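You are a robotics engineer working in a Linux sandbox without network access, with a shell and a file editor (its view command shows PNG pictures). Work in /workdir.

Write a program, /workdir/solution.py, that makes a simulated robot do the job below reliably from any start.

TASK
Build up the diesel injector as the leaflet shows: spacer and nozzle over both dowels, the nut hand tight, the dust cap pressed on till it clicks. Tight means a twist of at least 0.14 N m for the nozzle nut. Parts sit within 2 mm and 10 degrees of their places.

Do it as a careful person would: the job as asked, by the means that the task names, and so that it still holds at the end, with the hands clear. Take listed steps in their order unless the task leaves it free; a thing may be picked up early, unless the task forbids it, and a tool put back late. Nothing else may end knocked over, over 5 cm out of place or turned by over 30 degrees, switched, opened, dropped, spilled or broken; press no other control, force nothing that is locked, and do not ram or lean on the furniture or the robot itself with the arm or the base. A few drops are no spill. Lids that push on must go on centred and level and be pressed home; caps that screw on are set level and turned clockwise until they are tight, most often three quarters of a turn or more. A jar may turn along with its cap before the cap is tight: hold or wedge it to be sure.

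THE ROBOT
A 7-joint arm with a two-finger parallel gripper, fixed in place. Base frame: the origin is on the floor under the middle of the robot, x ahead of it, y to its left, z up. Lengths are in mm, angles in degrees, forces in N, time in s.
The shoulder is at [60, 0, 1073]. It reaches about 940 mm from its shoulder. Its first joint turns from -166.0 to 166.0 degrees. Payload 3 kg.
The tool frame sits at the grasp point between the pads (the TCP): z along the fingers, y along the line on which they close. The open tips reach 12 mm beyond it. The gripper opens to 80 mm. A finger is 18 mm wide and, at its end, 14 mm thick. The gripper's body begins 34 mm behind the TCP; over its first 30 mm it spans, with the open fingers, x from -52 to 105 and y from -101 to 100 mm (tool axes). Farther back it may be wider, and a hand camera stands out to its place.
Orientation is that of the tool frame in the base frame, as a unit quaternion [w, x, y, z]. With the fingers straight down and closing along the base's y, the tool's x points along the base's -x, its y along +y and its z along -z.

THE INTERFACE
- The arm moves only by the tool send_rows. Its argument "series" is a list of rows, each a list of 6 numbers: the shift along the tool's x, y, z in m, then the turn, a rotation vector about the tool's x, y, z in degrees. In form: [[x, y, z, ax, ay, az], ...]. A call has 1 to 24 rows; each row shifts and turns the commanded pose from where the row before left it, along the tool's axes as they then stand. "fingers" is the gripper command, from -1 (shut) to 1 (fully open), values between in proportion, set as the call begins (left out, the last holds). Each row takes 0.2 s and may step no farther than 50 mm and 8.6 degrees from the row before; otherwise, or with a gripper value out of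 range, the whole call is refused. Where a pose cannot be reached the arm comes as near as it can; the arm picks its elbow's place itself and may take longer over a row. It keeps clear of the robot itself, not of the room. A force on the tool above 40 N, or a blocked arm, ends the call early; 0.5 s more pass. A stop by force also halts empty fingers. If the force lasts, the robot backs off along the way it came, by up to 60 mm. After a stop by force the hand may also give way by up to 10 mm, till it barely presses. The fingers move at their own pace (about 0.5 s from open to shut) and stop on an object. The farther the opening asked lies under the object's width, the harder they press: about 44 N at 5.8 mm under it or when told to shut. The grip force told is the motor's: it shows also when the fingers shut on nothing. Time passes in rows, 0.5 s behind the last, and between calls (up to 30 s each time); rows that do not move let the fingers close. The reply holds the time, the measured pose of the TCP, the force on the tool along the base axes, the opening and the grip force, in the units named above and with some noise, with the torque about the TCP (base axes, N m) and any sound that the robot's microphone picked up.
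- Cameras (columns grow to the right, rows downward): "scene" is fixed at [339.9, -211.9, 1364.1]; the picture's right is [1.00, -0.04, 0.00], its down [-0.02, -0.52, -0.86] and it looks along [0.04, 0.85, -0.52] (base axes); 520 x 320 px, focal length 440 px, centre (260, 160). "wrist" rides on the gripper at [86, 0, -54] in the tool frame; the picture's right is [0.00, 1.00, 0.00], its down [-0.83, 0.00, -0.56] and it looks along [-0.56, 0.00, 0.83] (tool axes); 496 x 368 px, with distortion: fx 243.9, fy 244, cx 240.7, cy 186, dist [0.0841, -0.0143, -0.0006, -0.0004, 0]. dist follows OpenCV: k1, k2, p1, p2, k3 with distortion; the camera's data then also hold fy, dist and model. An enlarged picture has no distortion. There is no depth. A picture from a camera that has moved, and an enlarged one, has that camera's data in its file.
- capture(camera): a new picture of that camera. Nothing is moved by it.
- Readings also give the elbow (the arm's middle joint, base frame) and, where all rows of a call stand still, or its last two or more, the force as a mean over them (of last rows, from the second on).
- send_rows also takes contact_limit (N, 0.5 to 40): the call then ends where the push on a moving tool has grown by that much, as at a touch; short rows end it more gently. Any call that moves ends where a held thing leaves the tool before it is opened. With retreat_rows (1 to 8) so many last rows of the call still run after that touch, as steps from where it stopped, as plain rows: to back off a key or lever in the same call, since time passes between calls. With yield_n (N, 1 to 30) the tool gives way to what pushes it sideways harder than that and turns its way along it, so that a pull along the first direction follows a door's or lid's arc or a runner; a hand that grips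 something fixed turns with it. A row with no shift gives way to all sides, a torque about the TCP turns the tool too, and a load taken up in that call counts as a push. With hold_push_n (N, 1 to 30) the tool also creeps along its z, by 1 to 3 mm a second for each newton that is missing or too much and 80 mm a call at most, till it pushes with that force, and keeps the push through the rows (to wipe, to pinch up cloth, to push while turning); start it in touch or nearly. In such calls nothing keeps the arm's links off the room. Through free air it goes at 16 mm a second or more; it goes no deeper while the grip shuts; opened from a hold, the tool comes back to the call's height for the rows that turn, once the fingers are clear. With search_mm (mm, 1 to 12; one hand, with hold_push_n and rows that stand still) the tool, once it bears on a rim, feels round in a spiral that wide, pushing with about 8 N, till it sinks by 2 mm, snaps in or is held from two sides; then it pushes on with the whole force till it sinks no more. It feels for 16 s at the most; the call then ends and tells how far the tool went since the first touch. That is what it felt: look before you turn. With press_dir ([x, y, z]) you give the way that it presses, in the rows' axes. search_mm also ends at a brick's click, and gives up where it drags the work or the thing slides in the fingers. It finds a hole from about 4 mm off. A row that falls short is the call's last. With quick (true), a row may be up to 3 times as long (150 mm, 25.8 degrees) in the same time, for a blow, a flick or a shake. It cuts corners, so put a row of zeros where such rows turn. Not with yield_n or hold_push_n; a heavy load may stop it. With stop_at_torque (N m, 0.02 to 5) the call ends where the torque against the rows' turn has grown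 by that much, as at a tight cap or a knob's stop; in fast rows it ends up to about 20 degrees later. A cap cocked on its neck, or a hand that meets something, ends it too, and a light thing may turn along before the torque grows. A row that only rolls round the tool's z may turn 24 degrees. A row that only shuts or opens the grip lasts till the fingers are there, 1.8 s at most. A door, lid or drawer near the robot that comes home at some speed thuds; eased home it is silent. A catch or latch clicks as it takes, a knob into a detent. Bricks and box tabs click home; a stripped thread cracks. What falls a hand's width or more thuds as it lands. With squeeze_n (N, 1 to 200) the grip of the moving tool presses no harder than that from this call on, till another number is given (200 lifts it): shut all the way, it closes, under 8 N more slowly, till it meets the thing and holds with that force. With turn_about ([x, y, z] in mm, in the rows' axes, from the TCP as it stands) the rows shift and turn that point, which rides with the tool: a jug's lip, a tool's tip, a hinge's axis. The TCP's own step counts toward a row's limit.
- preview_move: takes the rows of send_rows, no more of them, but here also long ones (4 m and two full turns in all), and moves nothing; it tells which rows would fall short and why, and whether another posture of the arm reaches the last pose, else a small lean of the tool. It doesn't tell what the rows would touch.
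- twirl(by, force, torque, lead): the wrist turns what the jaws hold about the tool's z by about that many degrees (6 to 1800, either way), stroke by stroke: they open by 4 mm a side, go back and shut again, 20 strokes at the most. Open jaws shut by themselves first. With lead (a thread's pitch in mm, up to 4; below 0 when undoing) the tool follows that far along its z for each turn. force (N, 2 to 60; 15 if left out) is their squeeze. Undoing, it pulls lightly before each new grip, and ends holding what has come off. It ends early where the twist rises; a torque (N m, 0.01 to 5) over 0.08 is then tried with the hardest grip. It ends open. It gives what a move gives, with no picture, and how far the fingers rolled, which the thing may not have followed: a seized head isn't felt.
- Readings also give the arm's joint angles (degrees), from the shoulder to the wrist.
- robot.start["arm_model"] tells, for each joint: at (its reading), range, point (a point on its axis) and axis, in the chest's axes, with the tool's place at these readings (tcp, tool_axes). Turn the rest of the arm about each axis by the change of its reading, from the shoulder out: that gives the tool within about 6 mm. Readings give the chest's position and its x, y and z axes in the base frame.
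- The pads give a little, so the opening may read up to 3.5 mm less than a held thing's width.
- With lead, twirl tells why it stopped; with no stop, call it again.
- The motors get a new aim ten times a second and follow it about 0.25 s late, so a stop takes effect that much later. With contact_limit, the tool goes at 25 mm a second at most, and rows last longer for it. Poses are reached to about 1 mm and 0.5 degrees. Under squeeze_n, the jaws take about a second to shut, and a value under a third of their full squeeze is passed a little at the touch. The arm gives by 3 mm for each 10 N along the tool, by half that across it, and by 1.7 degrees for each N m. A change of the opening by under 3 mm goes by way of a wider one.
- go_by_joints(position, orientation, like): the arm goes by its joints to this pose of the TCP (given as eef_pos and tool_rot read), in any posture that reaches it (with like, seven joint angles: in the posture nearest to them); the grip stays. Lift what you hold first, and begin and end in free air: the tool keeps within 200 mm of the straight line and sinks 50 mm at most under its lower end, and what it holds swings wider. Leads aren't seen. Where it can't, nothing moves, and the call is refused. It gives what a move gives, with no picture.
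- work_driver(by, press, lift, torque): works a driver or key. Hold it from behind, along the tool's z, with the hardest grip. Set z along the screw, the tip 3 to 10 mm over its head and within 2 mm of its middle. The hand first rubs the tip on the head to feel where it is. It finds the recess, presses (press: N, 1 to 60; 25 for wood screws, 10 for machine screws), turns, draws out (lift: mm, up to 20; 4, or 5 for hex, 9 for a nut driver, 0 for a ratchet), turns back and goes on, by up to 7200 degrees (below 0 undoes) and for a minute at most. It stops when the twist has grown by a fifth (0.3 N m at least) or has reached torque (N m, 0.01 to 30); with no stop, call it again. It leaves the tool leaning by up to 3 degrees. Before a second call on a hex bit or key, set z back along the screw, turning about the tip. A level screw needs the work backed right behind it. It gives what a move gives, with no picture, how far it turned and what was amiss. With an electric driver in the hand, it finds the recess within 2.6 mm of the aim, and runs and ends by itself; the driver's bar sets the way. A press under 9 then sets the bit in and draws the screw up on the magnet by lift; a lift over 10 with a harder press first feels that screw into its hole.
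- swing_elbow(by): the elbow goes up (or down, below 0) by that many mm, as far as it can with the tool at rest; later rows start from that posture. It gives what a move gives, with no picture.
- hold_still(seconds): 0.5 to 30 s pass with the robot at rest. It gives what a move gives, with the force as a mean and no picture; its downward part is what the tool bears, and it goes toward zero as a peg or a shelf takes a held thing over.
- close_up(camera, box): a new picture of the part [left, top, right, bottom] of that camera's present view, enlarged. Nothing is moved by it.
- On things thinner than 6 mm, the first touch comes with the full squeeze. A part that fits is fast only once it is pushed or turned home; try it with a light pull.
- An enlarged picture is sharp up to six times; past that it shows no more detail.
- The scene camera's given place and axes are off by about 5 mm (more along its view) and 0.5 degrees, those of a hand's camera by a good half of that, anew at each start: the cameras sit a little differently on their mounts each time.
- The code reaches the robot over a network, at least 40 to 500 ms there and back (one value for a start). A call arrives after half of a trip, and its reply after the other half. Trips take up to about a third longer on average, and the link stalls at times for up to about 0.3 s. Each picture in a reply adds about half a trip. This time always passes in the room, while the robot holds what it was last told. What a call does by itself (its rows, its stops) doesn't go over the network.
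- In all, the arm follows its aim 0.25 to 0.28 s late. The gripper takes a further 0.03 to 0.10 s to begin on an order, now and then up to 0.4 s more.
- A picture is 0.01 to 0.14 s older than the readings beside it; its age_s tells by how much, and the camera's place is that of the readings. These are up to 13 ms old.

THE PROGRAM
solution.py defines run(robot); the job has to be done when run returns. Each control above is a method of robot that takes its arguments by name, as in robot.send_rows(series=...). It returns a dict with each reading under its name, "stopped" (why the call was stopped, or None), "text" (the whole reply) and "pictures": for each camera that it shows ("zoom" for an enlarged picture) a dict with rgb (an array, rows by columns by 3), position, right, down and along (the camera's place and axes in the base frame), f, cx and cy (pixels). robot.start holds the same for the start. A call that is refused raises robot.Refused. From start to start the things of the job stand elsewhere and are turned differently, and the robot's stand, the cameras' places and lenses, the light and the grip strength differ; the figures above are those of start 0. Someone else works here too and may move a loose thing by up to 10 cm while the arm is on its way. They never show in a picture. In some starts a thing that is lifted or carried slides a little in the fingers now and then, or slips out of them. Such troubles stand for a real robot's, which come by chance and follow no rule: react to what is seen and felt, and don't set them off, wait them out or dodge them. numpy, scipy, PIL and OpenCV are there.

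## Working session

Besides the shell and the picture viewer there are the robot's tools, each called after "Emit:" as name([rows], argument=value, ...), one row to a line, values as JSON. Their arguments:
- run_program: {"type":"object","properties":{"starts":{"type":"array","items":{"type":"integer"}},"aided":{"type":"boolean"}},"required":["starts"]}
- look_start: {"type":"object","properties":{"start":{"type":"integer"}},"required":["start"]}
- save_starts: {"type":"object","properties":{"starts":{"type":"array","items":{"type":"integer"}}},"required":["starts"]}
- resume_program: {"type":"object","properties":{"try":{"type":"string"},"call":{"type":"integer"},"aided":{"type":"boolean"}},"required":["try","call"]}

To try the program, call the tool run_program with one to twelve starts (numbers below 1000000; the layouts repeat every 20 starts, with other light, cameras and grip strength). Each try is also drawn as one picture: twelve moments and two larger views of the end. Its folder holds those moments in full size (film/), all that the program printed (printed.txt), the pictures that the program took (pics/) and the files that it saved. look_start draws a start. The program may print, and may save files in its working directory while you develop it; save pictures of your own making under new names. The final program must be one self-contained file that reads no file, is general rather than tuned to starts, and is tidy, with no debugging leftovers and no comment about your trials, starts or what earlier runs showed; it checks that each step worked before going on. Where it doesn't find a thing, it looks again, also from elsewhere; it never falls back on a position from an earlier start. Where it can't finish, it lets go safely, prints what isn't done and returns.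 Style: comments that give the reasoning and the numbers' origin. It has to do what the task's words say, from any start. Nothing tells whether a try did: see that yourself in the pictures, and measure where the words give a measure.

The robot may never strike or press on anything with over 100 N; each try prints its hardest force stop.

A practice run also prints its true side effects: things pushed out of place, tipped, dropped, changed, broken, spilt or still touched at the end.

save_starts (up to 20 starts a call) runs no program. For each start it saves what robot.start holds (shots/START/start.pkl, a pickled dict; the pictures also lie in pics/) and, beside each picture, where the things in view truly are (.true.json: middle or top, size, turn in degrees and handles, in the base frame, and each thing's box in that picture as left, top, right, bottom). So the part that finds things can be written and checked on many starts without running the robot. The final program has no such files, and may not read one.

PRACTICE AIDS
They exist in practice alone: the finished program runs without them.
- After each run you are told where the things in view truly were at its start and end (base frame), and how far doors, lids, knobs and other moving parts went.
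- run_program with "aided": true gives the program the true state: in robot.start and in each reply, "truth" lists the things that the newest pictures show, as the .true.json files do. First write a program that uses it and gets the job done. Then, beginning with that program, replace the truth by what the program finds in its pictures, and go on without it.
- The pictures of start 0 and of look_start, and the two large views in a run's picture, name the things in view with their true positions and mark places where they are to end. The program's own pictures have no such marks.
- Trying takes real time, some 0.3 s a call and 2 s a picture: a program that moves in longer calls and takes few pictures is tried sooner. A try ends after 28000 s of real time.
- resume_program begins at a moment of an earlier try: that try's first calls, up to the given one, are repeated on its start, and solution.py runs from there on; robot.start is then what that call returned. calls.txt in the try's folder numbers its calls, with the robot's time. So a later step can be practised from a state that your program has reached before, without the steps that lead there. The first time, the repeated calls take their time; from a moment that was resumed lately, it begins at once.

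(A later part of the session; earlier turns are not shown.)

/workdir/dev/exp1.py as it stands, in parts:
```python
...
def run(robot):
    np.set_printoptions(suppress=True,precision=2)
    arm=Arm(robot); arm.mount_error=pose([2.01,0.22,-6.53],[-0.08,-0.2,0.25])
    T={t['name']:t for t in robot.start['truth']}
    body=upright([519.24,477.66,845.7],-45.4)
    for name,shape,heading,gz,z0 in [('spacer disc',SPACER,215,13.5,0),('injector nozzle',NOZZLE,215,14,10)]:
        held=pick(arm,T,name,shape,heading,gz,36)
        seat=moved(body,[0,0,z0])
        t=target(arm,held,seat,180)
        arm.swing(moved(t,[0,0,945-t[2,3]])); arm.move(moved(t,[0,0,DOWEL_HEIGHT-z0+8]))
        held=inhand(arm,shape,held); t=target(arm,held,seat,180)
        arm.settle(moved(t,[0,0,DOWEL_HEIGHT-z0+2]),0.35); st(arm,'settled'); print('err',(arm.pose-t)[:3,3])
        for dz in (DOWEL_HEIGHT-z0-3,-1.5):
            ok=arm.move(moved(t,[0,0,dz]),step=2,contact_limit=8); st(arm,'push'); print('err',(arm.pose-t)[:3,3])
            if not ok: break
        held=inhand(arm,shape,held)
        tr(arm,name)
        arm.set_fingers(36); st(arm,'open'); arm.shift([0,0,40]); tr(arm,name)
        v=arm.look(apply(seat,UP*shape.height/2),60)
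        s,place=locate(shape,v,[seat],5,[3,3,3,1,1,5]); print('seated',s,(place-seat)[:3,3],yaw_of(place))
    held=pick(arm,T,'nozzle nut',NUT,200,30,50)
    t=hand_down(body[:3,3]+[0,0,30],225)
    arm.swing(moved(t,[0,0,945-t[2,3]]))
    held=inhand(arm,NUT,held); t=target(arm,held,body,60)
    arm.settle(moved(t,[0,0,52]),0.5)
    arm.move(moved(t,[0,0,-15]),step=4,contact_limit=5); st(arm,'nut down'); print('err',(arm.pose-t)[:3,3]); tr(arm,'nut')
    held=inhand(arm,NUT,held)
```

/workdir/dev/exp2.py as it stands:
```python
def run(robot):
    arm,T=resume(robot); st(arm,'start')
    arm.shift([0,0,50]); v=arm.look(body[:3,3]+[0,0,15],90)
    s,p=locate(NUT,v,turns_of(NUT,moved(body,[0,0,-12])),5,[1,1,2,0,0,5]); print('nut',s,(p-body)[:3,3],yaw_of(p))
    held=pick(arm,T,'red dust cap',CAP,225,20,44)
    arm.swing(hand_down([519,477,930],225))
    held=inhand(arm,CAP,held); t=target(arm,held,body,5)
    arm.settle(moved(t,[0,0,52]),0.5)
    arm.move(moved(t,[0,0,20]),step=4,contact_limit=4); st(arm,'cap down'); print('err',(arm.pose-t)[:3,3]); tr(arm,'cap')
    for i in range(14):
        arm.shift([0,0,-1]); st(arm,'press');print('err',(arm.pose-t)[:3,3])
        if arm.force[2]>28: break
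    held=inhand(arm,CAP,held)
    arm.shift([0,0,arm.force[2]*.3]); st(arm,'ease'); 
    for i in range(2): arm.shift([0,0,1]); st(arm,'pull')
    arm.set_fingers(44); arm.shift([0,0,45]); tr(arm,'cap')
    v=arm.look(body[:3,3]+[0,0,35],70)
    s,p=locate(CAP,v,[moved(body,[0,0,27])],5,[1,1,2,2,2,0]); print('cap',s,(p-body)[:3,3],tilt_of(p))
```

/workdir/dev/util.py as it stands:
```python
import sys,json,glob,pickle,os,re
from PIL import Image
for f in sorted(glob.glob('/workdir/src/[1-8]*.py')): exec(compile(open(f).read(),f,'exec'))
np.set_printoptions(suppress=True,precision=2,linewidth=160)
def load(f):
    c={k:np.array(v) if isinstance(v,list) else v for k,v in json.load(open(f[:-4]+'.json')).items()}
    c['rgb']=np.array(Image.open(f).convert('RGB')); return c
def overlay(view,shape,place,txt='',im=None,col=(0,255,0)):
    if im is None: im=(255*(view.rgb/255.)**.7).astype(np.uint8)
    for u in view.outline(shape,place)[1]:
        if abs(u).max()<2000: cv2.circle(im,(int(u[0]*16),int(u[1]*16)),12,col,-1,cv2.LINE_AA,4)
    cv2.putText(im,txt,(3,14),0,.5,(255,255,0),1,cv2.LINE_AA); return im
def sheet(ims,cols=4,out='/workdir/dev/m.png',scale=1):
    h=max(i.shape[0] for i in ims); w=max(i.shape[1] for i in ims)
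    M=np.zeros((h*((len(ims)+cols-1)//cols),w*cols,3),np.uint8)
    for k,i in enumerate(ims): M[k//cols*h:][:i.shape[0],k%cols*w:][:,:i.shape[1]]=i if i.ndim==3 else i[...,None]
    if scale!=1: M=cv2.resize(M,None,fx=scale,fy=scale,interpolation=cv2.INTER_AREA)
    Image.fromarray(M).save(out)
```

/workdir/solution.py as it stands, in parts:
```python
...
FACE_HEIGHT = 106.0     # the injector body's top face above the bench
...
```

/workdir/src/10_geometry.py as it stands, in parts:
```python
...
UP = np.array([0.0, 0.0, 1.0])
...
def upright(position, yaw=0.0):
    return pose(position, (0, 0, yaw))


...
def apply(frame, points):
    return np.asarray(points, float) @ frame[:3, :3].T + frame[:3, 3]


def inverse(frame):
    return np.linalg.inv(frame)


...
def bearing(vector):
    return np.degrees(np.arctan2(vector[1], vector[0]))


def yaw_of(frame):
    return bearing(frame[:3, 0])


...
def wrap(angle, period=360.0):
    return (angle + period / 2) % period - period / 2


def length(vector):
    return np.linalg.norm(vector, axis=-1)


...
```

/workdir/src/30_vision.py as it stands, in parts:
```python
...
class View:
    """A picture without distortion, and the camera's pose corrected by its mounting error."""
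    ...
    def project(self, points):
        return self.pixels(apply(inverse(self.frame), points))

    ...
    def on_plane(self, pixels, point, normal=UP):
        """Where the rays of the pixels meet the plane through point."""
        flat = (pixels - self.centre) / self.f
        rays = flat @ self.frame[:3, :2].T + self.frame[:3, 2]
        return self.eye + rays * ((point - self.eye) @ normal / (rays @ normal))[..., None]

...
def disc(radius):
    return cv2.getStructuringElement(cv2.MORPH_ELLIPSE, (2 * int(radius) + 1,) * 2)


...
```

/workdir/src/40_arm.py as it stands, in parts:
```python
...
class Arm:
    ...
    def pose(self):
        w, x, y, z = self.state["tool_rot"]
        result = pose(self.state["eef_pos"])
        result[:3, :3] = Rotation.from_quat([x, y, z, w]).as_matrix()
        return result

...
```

View /workdir/dev/m.png

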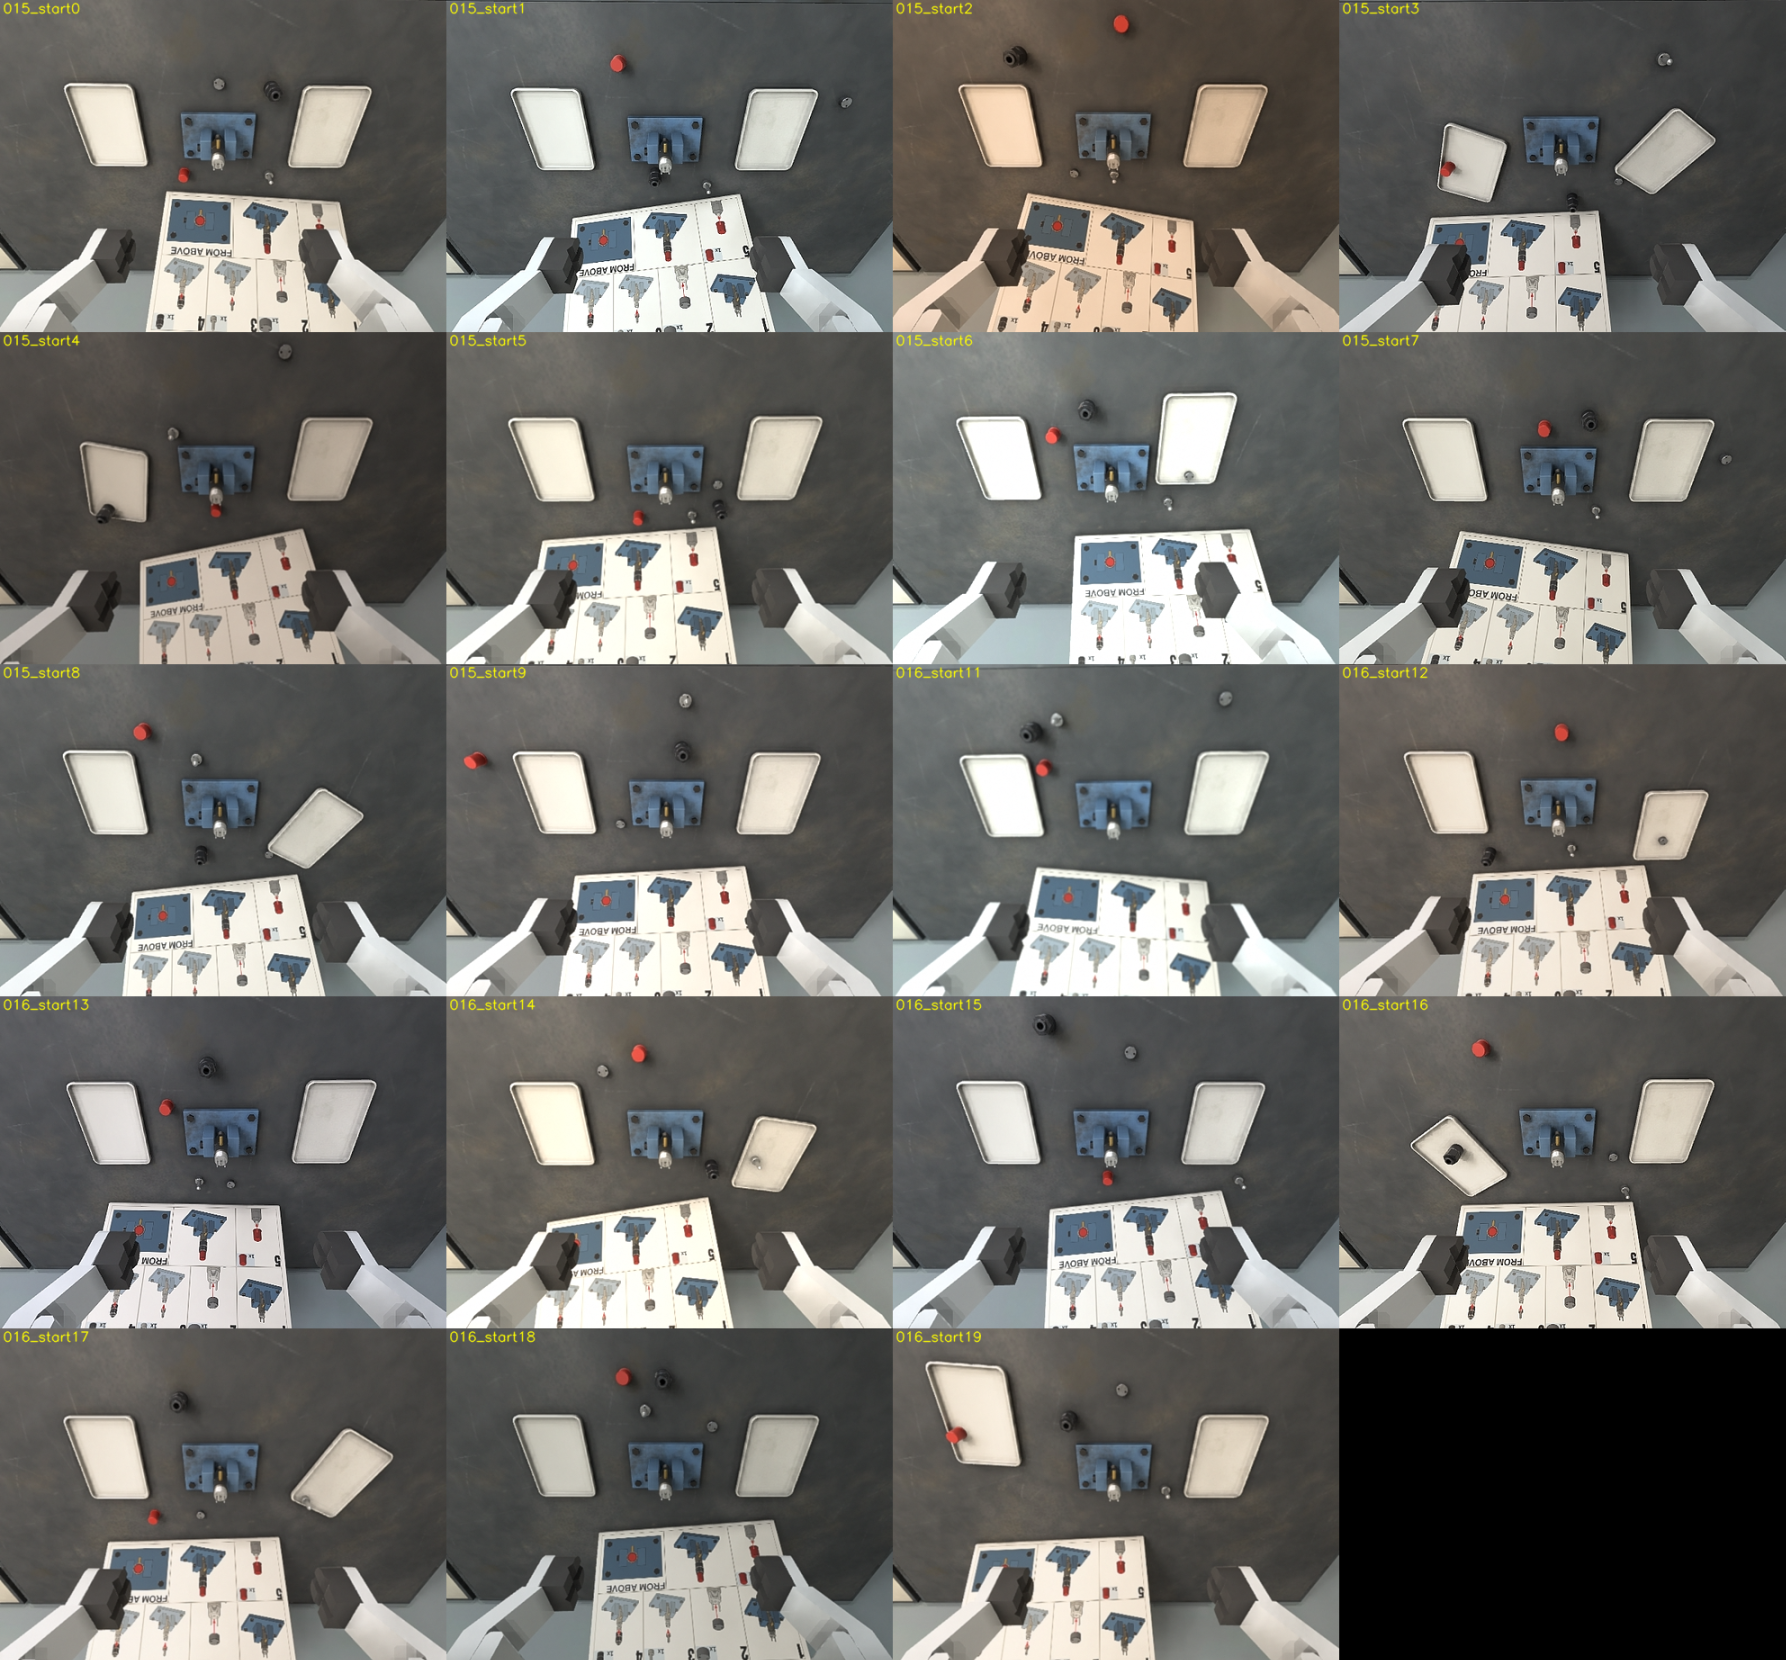

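```bash
cd /workdir && cat > src/60_bench.py <<'EOF'


# ---------------------------------------------------------------- the bench

TRAY = np.array([170.0, 120.0, 12.0])
TRAY_FLOOR = 4.0
LEAFLET = np.array([420.0, 297.0])      # an A3 sheet
LEAFLET_LEAN = 27.0                     # from upright, away from its front edge
PLAN_CELL = 2.0
PLAN_CORNER = np.array([-330.0, -560.0])


def grid(*spans, step=5.0):
    """Points that fill a box, a rectangle or a line, given as (low, high) along x, y and z."""
    axes = [np.linspace(low, high, int(np.ceil((high - low) / step)) + 1) for low, high in spans]
    return np.stack(np.meshgrid(*axes, indexing="ij"), -1).reshape(-1, 3)


def covered(view, points, margin):
    """The mask of what lies within margin pixels of the points' outline in the picture."""
    pixels = np.clip(view.project(points), -1e4, 1e4)
    mask = cv2.fillConvexPoly(np.zeros(view.size[::-1], np.uint8),
                              cv2.convexHull(np.int32(np.round(pixels))), 1)
    return cv2.dilate(mask, disc(margin)) > 0


class Bench:
    """What stands on the bench around the injector.

    Its frame has the origin on the bench under the injector, x away from the robot and y along
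    the fixture's plate.
    """

    def __init__(self, body):
        self.body = body
        away = bearing(body[:3, 3])
        self.frame = upright(body[:3, 3] - FACE_HEIGHT * UP,
                             away + wrap(yaw_of(body) + 90 - away, 180))
        self.height = self.frame[2, 3]
        self.trays = []
        self.leaflet = None

    def white_plan(self, view, height):
        """The picture laid flat at this height over the bench: 1 where white, -1 where not."""
        cells = np.moveaxis(np.indices(np.int32(-2 * PLAN_CORNER / PLAN_CELL)), 0, -1)
        points = np.dstack([PLAN_CORNER + PLAN_CELL * cells, np.full(cells.shape[:2], height)])
        pixels = np.float32(view.project(apply(self.frame, points)))
        grey = view.smooth.mean(2)
        dark, white = np.percentile(grey, (40, 92))     # most of the picture is dark bench
        level = np.clip(6 * (grey - dark) / (white - dark) - 3, -1, 1).astype(np.float32)
        return cv2.remap(level, pixels[..., 0], pixels[..., 1], cv2.INTER_LINEAR)

    def matches(self, plan, pattern, reach, yaws):
        """Where a pattern of white (1) and dark (-1) fits the plan: (match, pose), best first."""
        count = int(reach / PLAN_CELL)
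        offsets = PLAN_CELL * (np.moveaxis(np.indices((2 * count + 1,) * 2), 0, -1) - count)
        kernels = [np.float32(pattern(*np.moveaxis(offsets @ upright(0, yaw)[:2, :2], -1, 0)))
                   for yaw in yaws]
        scores = np.array([cv2.filter2D(plan, -1, kernel / np.abs(kernel).sum(),
                                        borderType=cv2.BORDER_CONSTANT) for kernel in kernels])
        best = scores.max(0)
        peaks = np.argwhere((best > 0.55) & (best == cv2.dilate(best, np.ones((2 * count // 2,) * 2))))
        return sorted(((best[i, j], self.frame @ upright([*(PLAN_CORNER + PLAN_CELL * np.array([i, j])), 0],
                                                         yaws[scores[:, i, j].argmax()]))
                       for i, j in peaks), key=lambda match: -match[0])

    def map(self, view):
        """Finds the white trays and the leaflet's front edge."""
        def tray(x, y):
            outside = np.maximum(abs(x) - TRAY[0] / 2, abs(y) - TRAY[1] / 2)
            return -np.sign(outside) * (abs(outside) < 8)

        def front_edge(x, y):
            outside = np.maximum(-x, abs(y) - LEAFLET[0] / 2)
            return -np.sign(outside) * (abs(outside) < 8) * (x < 25)

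        trays = self.matches(self.white_plan(view, TRAY[2]), tray, 116, np.arange(0, 180, 2))
        edges = self.matches(self.white_plan(view, 0), front_edge, 220, np.arange(-30, 31))
        self.scores = [m[0] for m in trays], [m[0] for m in edges]
        self.trays = [place for _, place in trays]
        if edges:
            self.leaflet = edges[0][1] @ pose(turn=(0, LEAFLET_LEAN, 0))

    def leaflet_points(self):
        half = LEAFLET[0] / 2
        return apply(self.leaflet, grid((0, 0), (-half, half), (0, LEAFLET[1]), step=8))
EOF
cat > dev/t6.py <<'EOF'
exec(open('/workdir/dev/util.py').read())
import time
ims=[]
for d in sorted(glob.glob('runs/01[56]_start*'),key=lambda s:int(s.split('start')[1])):
    z=sorted(glob.glob(d+'/pics/*zoom.png'))
    if len(z)<5: continue
    b,E,out,_=pickle.load(open(d+'/cal.pkl','rb'))
    v=View(load(z[-5]),E); B=Bench(b); t=time.process_time(); B.map(v)
    n=int(d.split('start')[1]); T={}
    for f in glob.glob(f'shots/{n}/pics/*.true.json'): T.update({t['name']:t for t in json.load(open(f))['things']})
    print(n,round(time.process_time()-t,1),np.round(B.scores[0],2),np.round(B.scores[1],2),[(t[:2,3].round().tolist(),round(wrap(yaw_of(t),180))) for t in B.trays], (B.leaflet[:2,3].round(),round(yaw_of(B.leaflet))), [(T[k]['centre'][:2],T[k]['yaw']) for k in T if k=='leaflet'])
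    im=v.rgb.copy()
    for t in B.trays:
        c=v.project(apply(t,[[85,60,12],[85,-60,12],[-85,-60,12],[-85,60,12]])); cv2.polylines(im,[np.int32(c*16)],True,(0,255,0),1,cv2.LINE_AA,4)
    c=v.project(apply(B.leaflet,[[0,210,0],[0,-210,0],[0,-210,297],[0,210,297]])); cv2.polylines(im,[np.int32(c*16)],True,(255,0,0),1,cv2.LINE_AA,4)
    for bx in ([(-50,50),(-70,70),(12,12)],[(-22,22),(-38,38),(66,66)]):
        c=v.project(apply(B.frame,grid(*bx))); cv2.polylines(im,[cv2.convexHull(np.int32(c*16))],True,(255,255,0),1,cv2.LINE_AA,4)
    ims.append(im)
sheet(ims[:12],4,scale=1)
EOF
python3 dev/t6.py
```

```text
0 4.5 [0.85 0.73] [0.77] [([360.0, 612.0], 46), ([660.0, 318.0], 46)] (array([575., 655.]), 42) []
1 5.3 [0.82 0.72] [0.8] [([641.0, 278.0], 0), ([641.0, -142.0], 0)] (array([847.,  42.]), 11) []
2 4.1 [0.77 0.77] [0.79] [([79.0, 754.0], 45), ([376.0, 460.0], 45)] (array([382., 763.]), 32) []
3 3.7 [0.74 0.66] [0.77] [([221.0, 611.0], 11), ([521.0, 349.0], 23)] (array([575., 510.]), 48) [([636.0, 576.0], -42.0)]
4 4.0 [0.84 0.59] [0.78] [([741.0, 327.0], 0), ([791.0, -85.0], -12)] (array([975., 125.]), 15) []
5 4.3 [0.78 0.75] [0.78] [([638.0, 228.0], 0), ([638.0, -192.0], 0)] (array([831., -71.]), 5) []
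6 4.4 [0.81 0.78] [0.78] [([272.0, 511.0], 45), ([551.0, 280.0], 45)] (array([459., 651.]), 48) []
7 5.5 [0.82 0.75] [0.78] [([289.0, 615.0], 45), ([585.0, 317.0], 45)] (array([617., 597.]), 34) []
8 4.6 [0.74 0.73] [0.78] [([695.0, 283.0], 45), ([464.0, 629.0], 15)] (array([730., 598.]), 54) []
9 5.0 [0.82 0.75] [0.77] [([257.0, 720.0], 45), ([551.0, 424.0], 45)] (array([558., 711.]), 49) []
11 4.5 [0.84 0.73] [0.76] [([221.0, 546.0], 44), ([518.0, 247.0], 44)] (array([512., 558.]), 38) []
12 4.5 [0.83 0.75] [0.79] [([259.0, 683.0], 45), ([515.0, 318.0], 45)] (array([523., 604.]), 49) []
13 4.9 [0.81 0.72] [0.77] [([639.0, 278.0], 0), ([638.0, -140.0], 0)] (array([857.,  10.]), -2) []
14 5.2 [0.77 0.74] [0.79] [([367.0, 636.0], 37), ([622.0, 284.0], 45)] (array([709., 525.]), 57) []
15 4.0 [0.81 0.73] [0.77] [([255.0, 648.0], 45), ([552.0, 351.0], 45)] (array([501., 688.]), 53) []
16 3.5 [0.83 0.62] [0.8] [([183.0, 646.0], 45), ([529.0, 409.0], 79)] (array([501., 632.]), 46) []
17 3.5 [0.74 0.69] [0.77] [([555.0, 354.0], 45), ([262.0, 695.0], 19)] (array([604., 616.]), 48) []
18 4.2 [0.81 0.73] [0.79] [([540.0, 228.0], 0), ([539.0, -192.0], 0)] (array([724.,  57.]), 6) []
19 4.2 [0.8  0.67] [0.78] [([288.0, 685.0], 45), ([549.0, 317.0], 41)] (array([691., 602.]), 48) []
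```

View /workdir/dev/m.png

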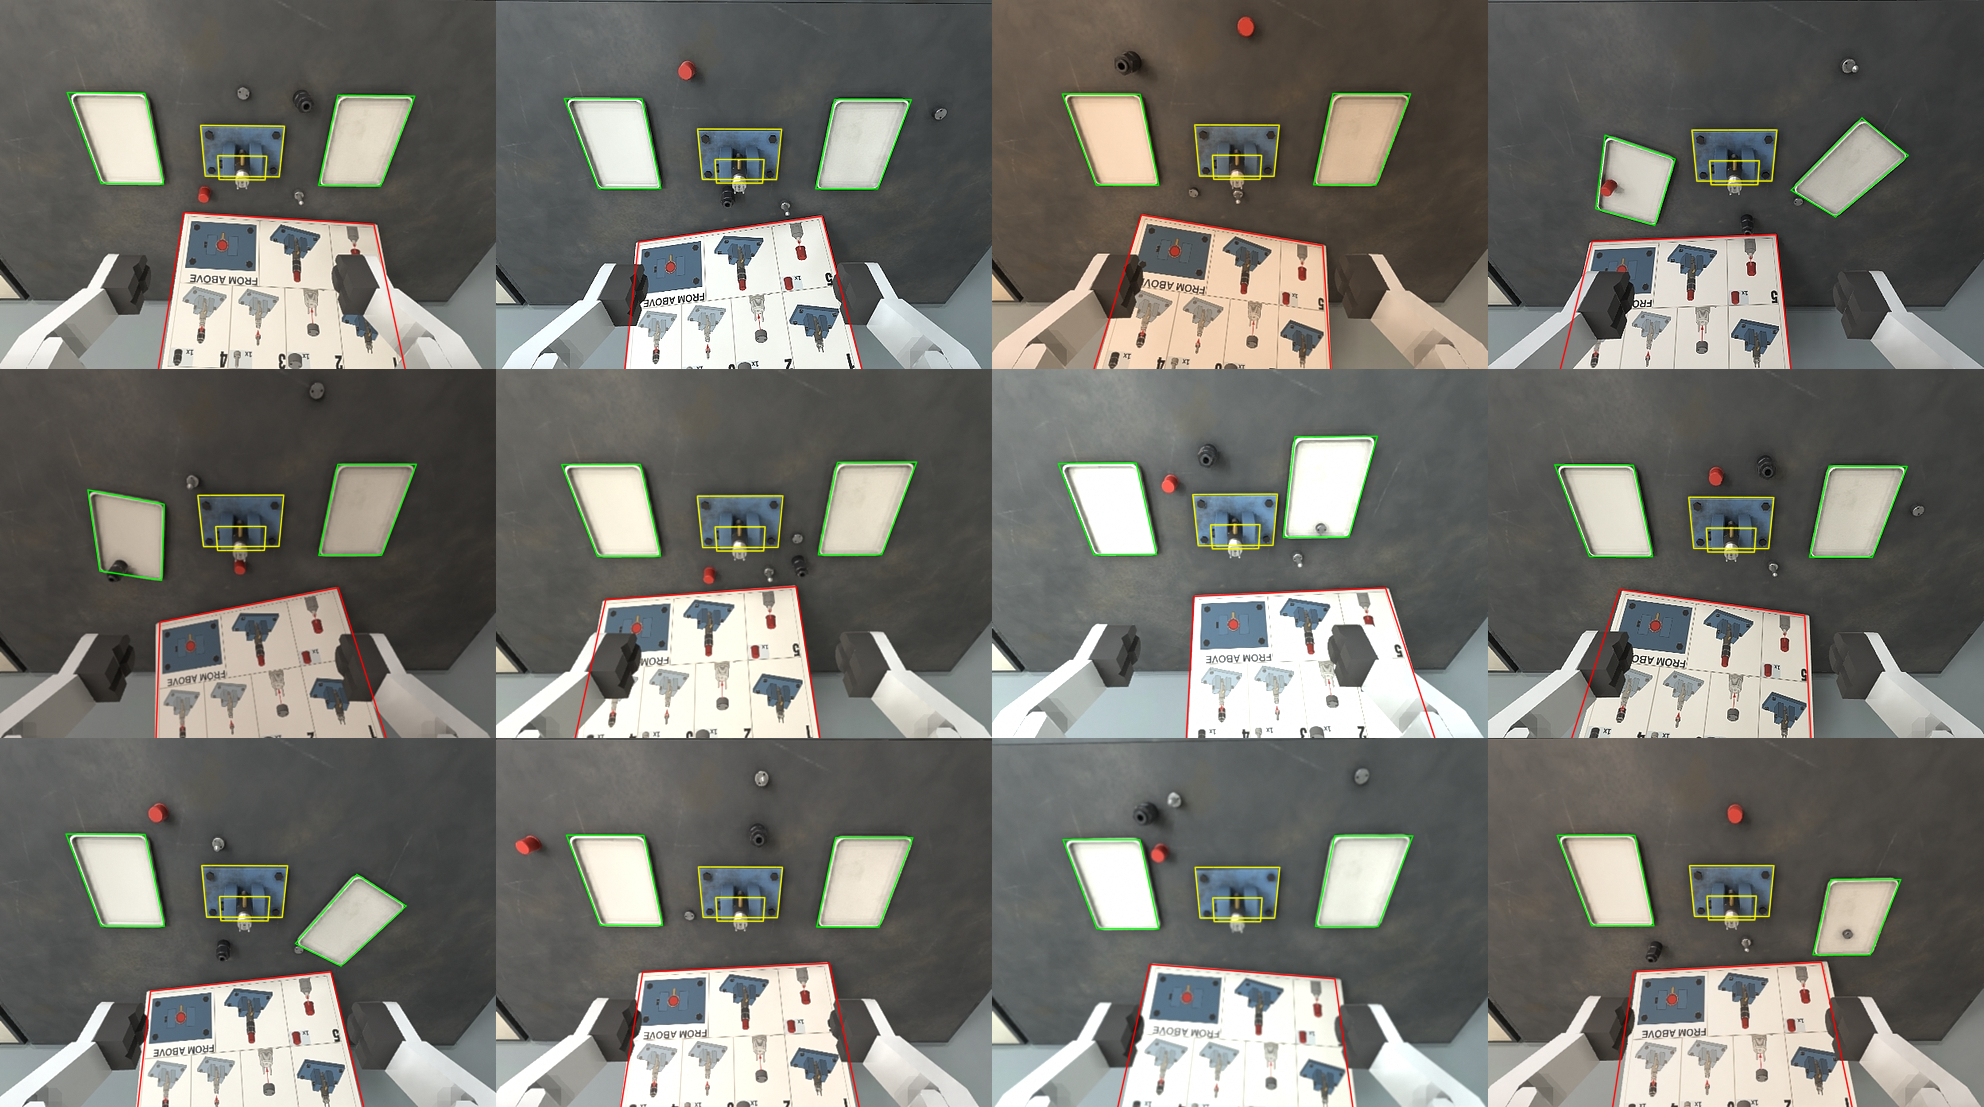

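```bash
cd /workdir && cat >> src/60_bench.py <<'EOF'

    def fixture_points(self):
        """The plate, the two jaws with their screw, the body, and all that may be on it."""
        x, y, z = PLATE[1] / 2, PLATE[0] / 2, PLATE[2]
        return [apply(self.frame, points) for points in (
            grid((-x, x), (-y, y), (z, z)), grid((-22, 22), (-42, 42), (z, 66)),
            grid((-14, 14), (-14, 14), (66, FACE_HEIGHT + 55)))]

    def spots(self, view, tool):
        """Where something small with edges all round lies, as (strength, point)."""
        hidden = np.zeros(view.size[::-1], bool)
        for side in (-1, 1):
            hidden |= covered(view, apply(tool, grid((-10, 10), (side * 38, side * 68), (-34, 13),
                                                     step=99)), 8) if False else False
        if self.leaflet is not None:
            hidden |= covered(view, self.leaflet_points(), 4)
        field = view.field * ~hidden[..., None]
        middle = view.on_plane(view.size / 2, self.frame[:3, 3])
        per_mm = view.f / length(middle - view.eye)
        # Along a straight edge the directions add up; round a part they cancel.
        strength = (cv2.GaussianBlur(length(field), (0, 0), 7 * per_mm)
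                    - length(cv2.GaussianBlur(field, (0, 0), 7 * per_mm)))
        peaks = np.argwhere((strength > 0.1) & (strength == cv2.dilate(strength, disc(8 * per_mm))))
        points = view.on_plane(peaks[:, ::-1], (self.height + 12) * UP)
        return list(zip(strength[tuple(peaks.T)], points))
EOF
cat > dev/t7.py <<'EOF'
exec(open('/workdir/dev/util.py').read())
import time
ims=[]
for d in sorted(glob.glob('runs/01[56]_start*'),key=lambda s:int(s.split('start')[1])):
    z=sorted(glob.glob(d+'/pics/*zoom.png'))
    if len(z)<5: continue
    b,E,out,tool=pickle.load(open(d+'/cal.pkl','rb'))
    v=View(load(z[-5]),E)
    if os.path.exists(d+'/B.pkl'): B=Bench(b); B.__dict__=pickle.load(open(d+'/B.pkl','rb'))
    else: B=Bench(b); B.map(v); pickle.dump(B.__dict__,open(d+'/B.pkl','wb'))
    n=int(d.split('start')[1]); T={}
    for f in glob.glob(f'shots/{n}/pics/*.true.json'): T.update({t['name']:t for t in json.load(open(f))['things']})
    S=sorted([s for f in z[-4:] for s in B.spots(View(load(f),E),tool)],key=lambda s:-s[0])
    K=[]
    for s,p in S:
        q=apply(inverse(B.frame),p)
        if q[0]<260 and abs(q[1])<500 and all(length(p-k[1])>15 for k in K): K.append((s,p))
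    res=[]
    for k in ('spacer disc','injector nozzle','nozzle nut','red dust cap'):
        c=v.on_plane(v.project(np.array(T[k]['centre'])),752*UP)
        dd=[length(p-c) for s,p in K]; i=int(np.argmin(dd)); res.append(f'#{i} s{K[i][0]:.2f} d{dd[i]:.0f}')
    print(n,len(K),res)
    im=v.rgb.copy()
    for s,p in K:
        u=np.int32(v.project(p)); cv2.circle(im,tuple(map(int,u)),6,(0,255,0),1); cv2.putText(im,str(int(s*100)),(int(u[0])+6,int(u[1])),0,.35,(255,255,0),1,cv2.LINE_AA)
    ims.append(im)
sheet(ims[:12],4,scale=1)
EOF
python3 dev/t7.py
```

```text
0 156 ['#5 s0.80 d4', '#4 s0.81 d11', '#0 s0.88 d9', '#12 s0.74 d13']
1 164 ['#2 s0.80 d7', '#6 s0.78 d14', '#12 s0.75 d15', '#23 s0.61 d7']
2 157 ['#13 s0.70 d6', '#1 s0.87 d7', '#2 s0.85 d11', '#34 s0.36 d5']
3 173 ['#12 s0.69 d11', '#0 s0.90 d5', '#17 s0.63 d12', '#24 s0.59 d11']
4 162 ['#10 s0.77 d8', '#9 s0.77 d8', '#6 s0.78 d17', '#23 s0.62 d15']
5 172 ['#5 s0.81 d3', '#0 s0.85 d9', '#18 s0.64 d11', '#24 s0.60 d12']
6 180 ['#3 s0.80 d8', '#2 s0.84 d3', '#0 s0.88 d6', '#9 s0.75 d11']
7 161 ['#7 s0.78 d6', '#0 s0.84 d11', '#1 s0.83 d10', '#17 s0.64 d5']
8 174 ['#5 s0.79 d2', '#2 s0.83 d4', '#19 s0.64 d15', '#15 s0.69 d6']
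9 148 ['#10 s0.77 d10', '#1 s0.87 d5', '#2 s0.86 d9', '#9 s0.78 d11']
11 162 ['#9 s0.78 d9', '#0 s0.90 d7', '#13 s0.74 d8', '#14 s0.73 d6']
12 166 ['#4 s0.82 d6', '#16 s0.68 d14', '#14 s0.71 d0', '#32 s0.49 d5']
13 160 ['#10 s0.76 d5', '#3 s0.82 d15', '#2 s0.86 d6', '#11 s0.73 d11']
14 179 ['#8 s0.78 d7', '#0 s0.85 d12', '#14 s0.67 d13', '#26 s0.57 d6']
15 156 ['#10 s0.78 d4', '#5 s0.81 d14', '#3 s0.84 d8', '#21 s0.62 d12']
16 178 ['#9 s0.78 d4', '#24 s0.58 d10', '#4 s0.82 d14', '#23 s0.58 d11']
17 159 ['#14 s0.72 d6', '#7 s0.78 d5', '#0 s0.84 d8', '#12 s0.76 d10']
18 158 ['#5 s0.80 d4', '#7 s0.78 d9', '#1 s0.84 d2', '#23 s0.54 d8']
19 165 ['#7 s0.78 d5', '#2 s0.85 d11', '#3 s0.83 d7', '#13 s0.74 d9']
```

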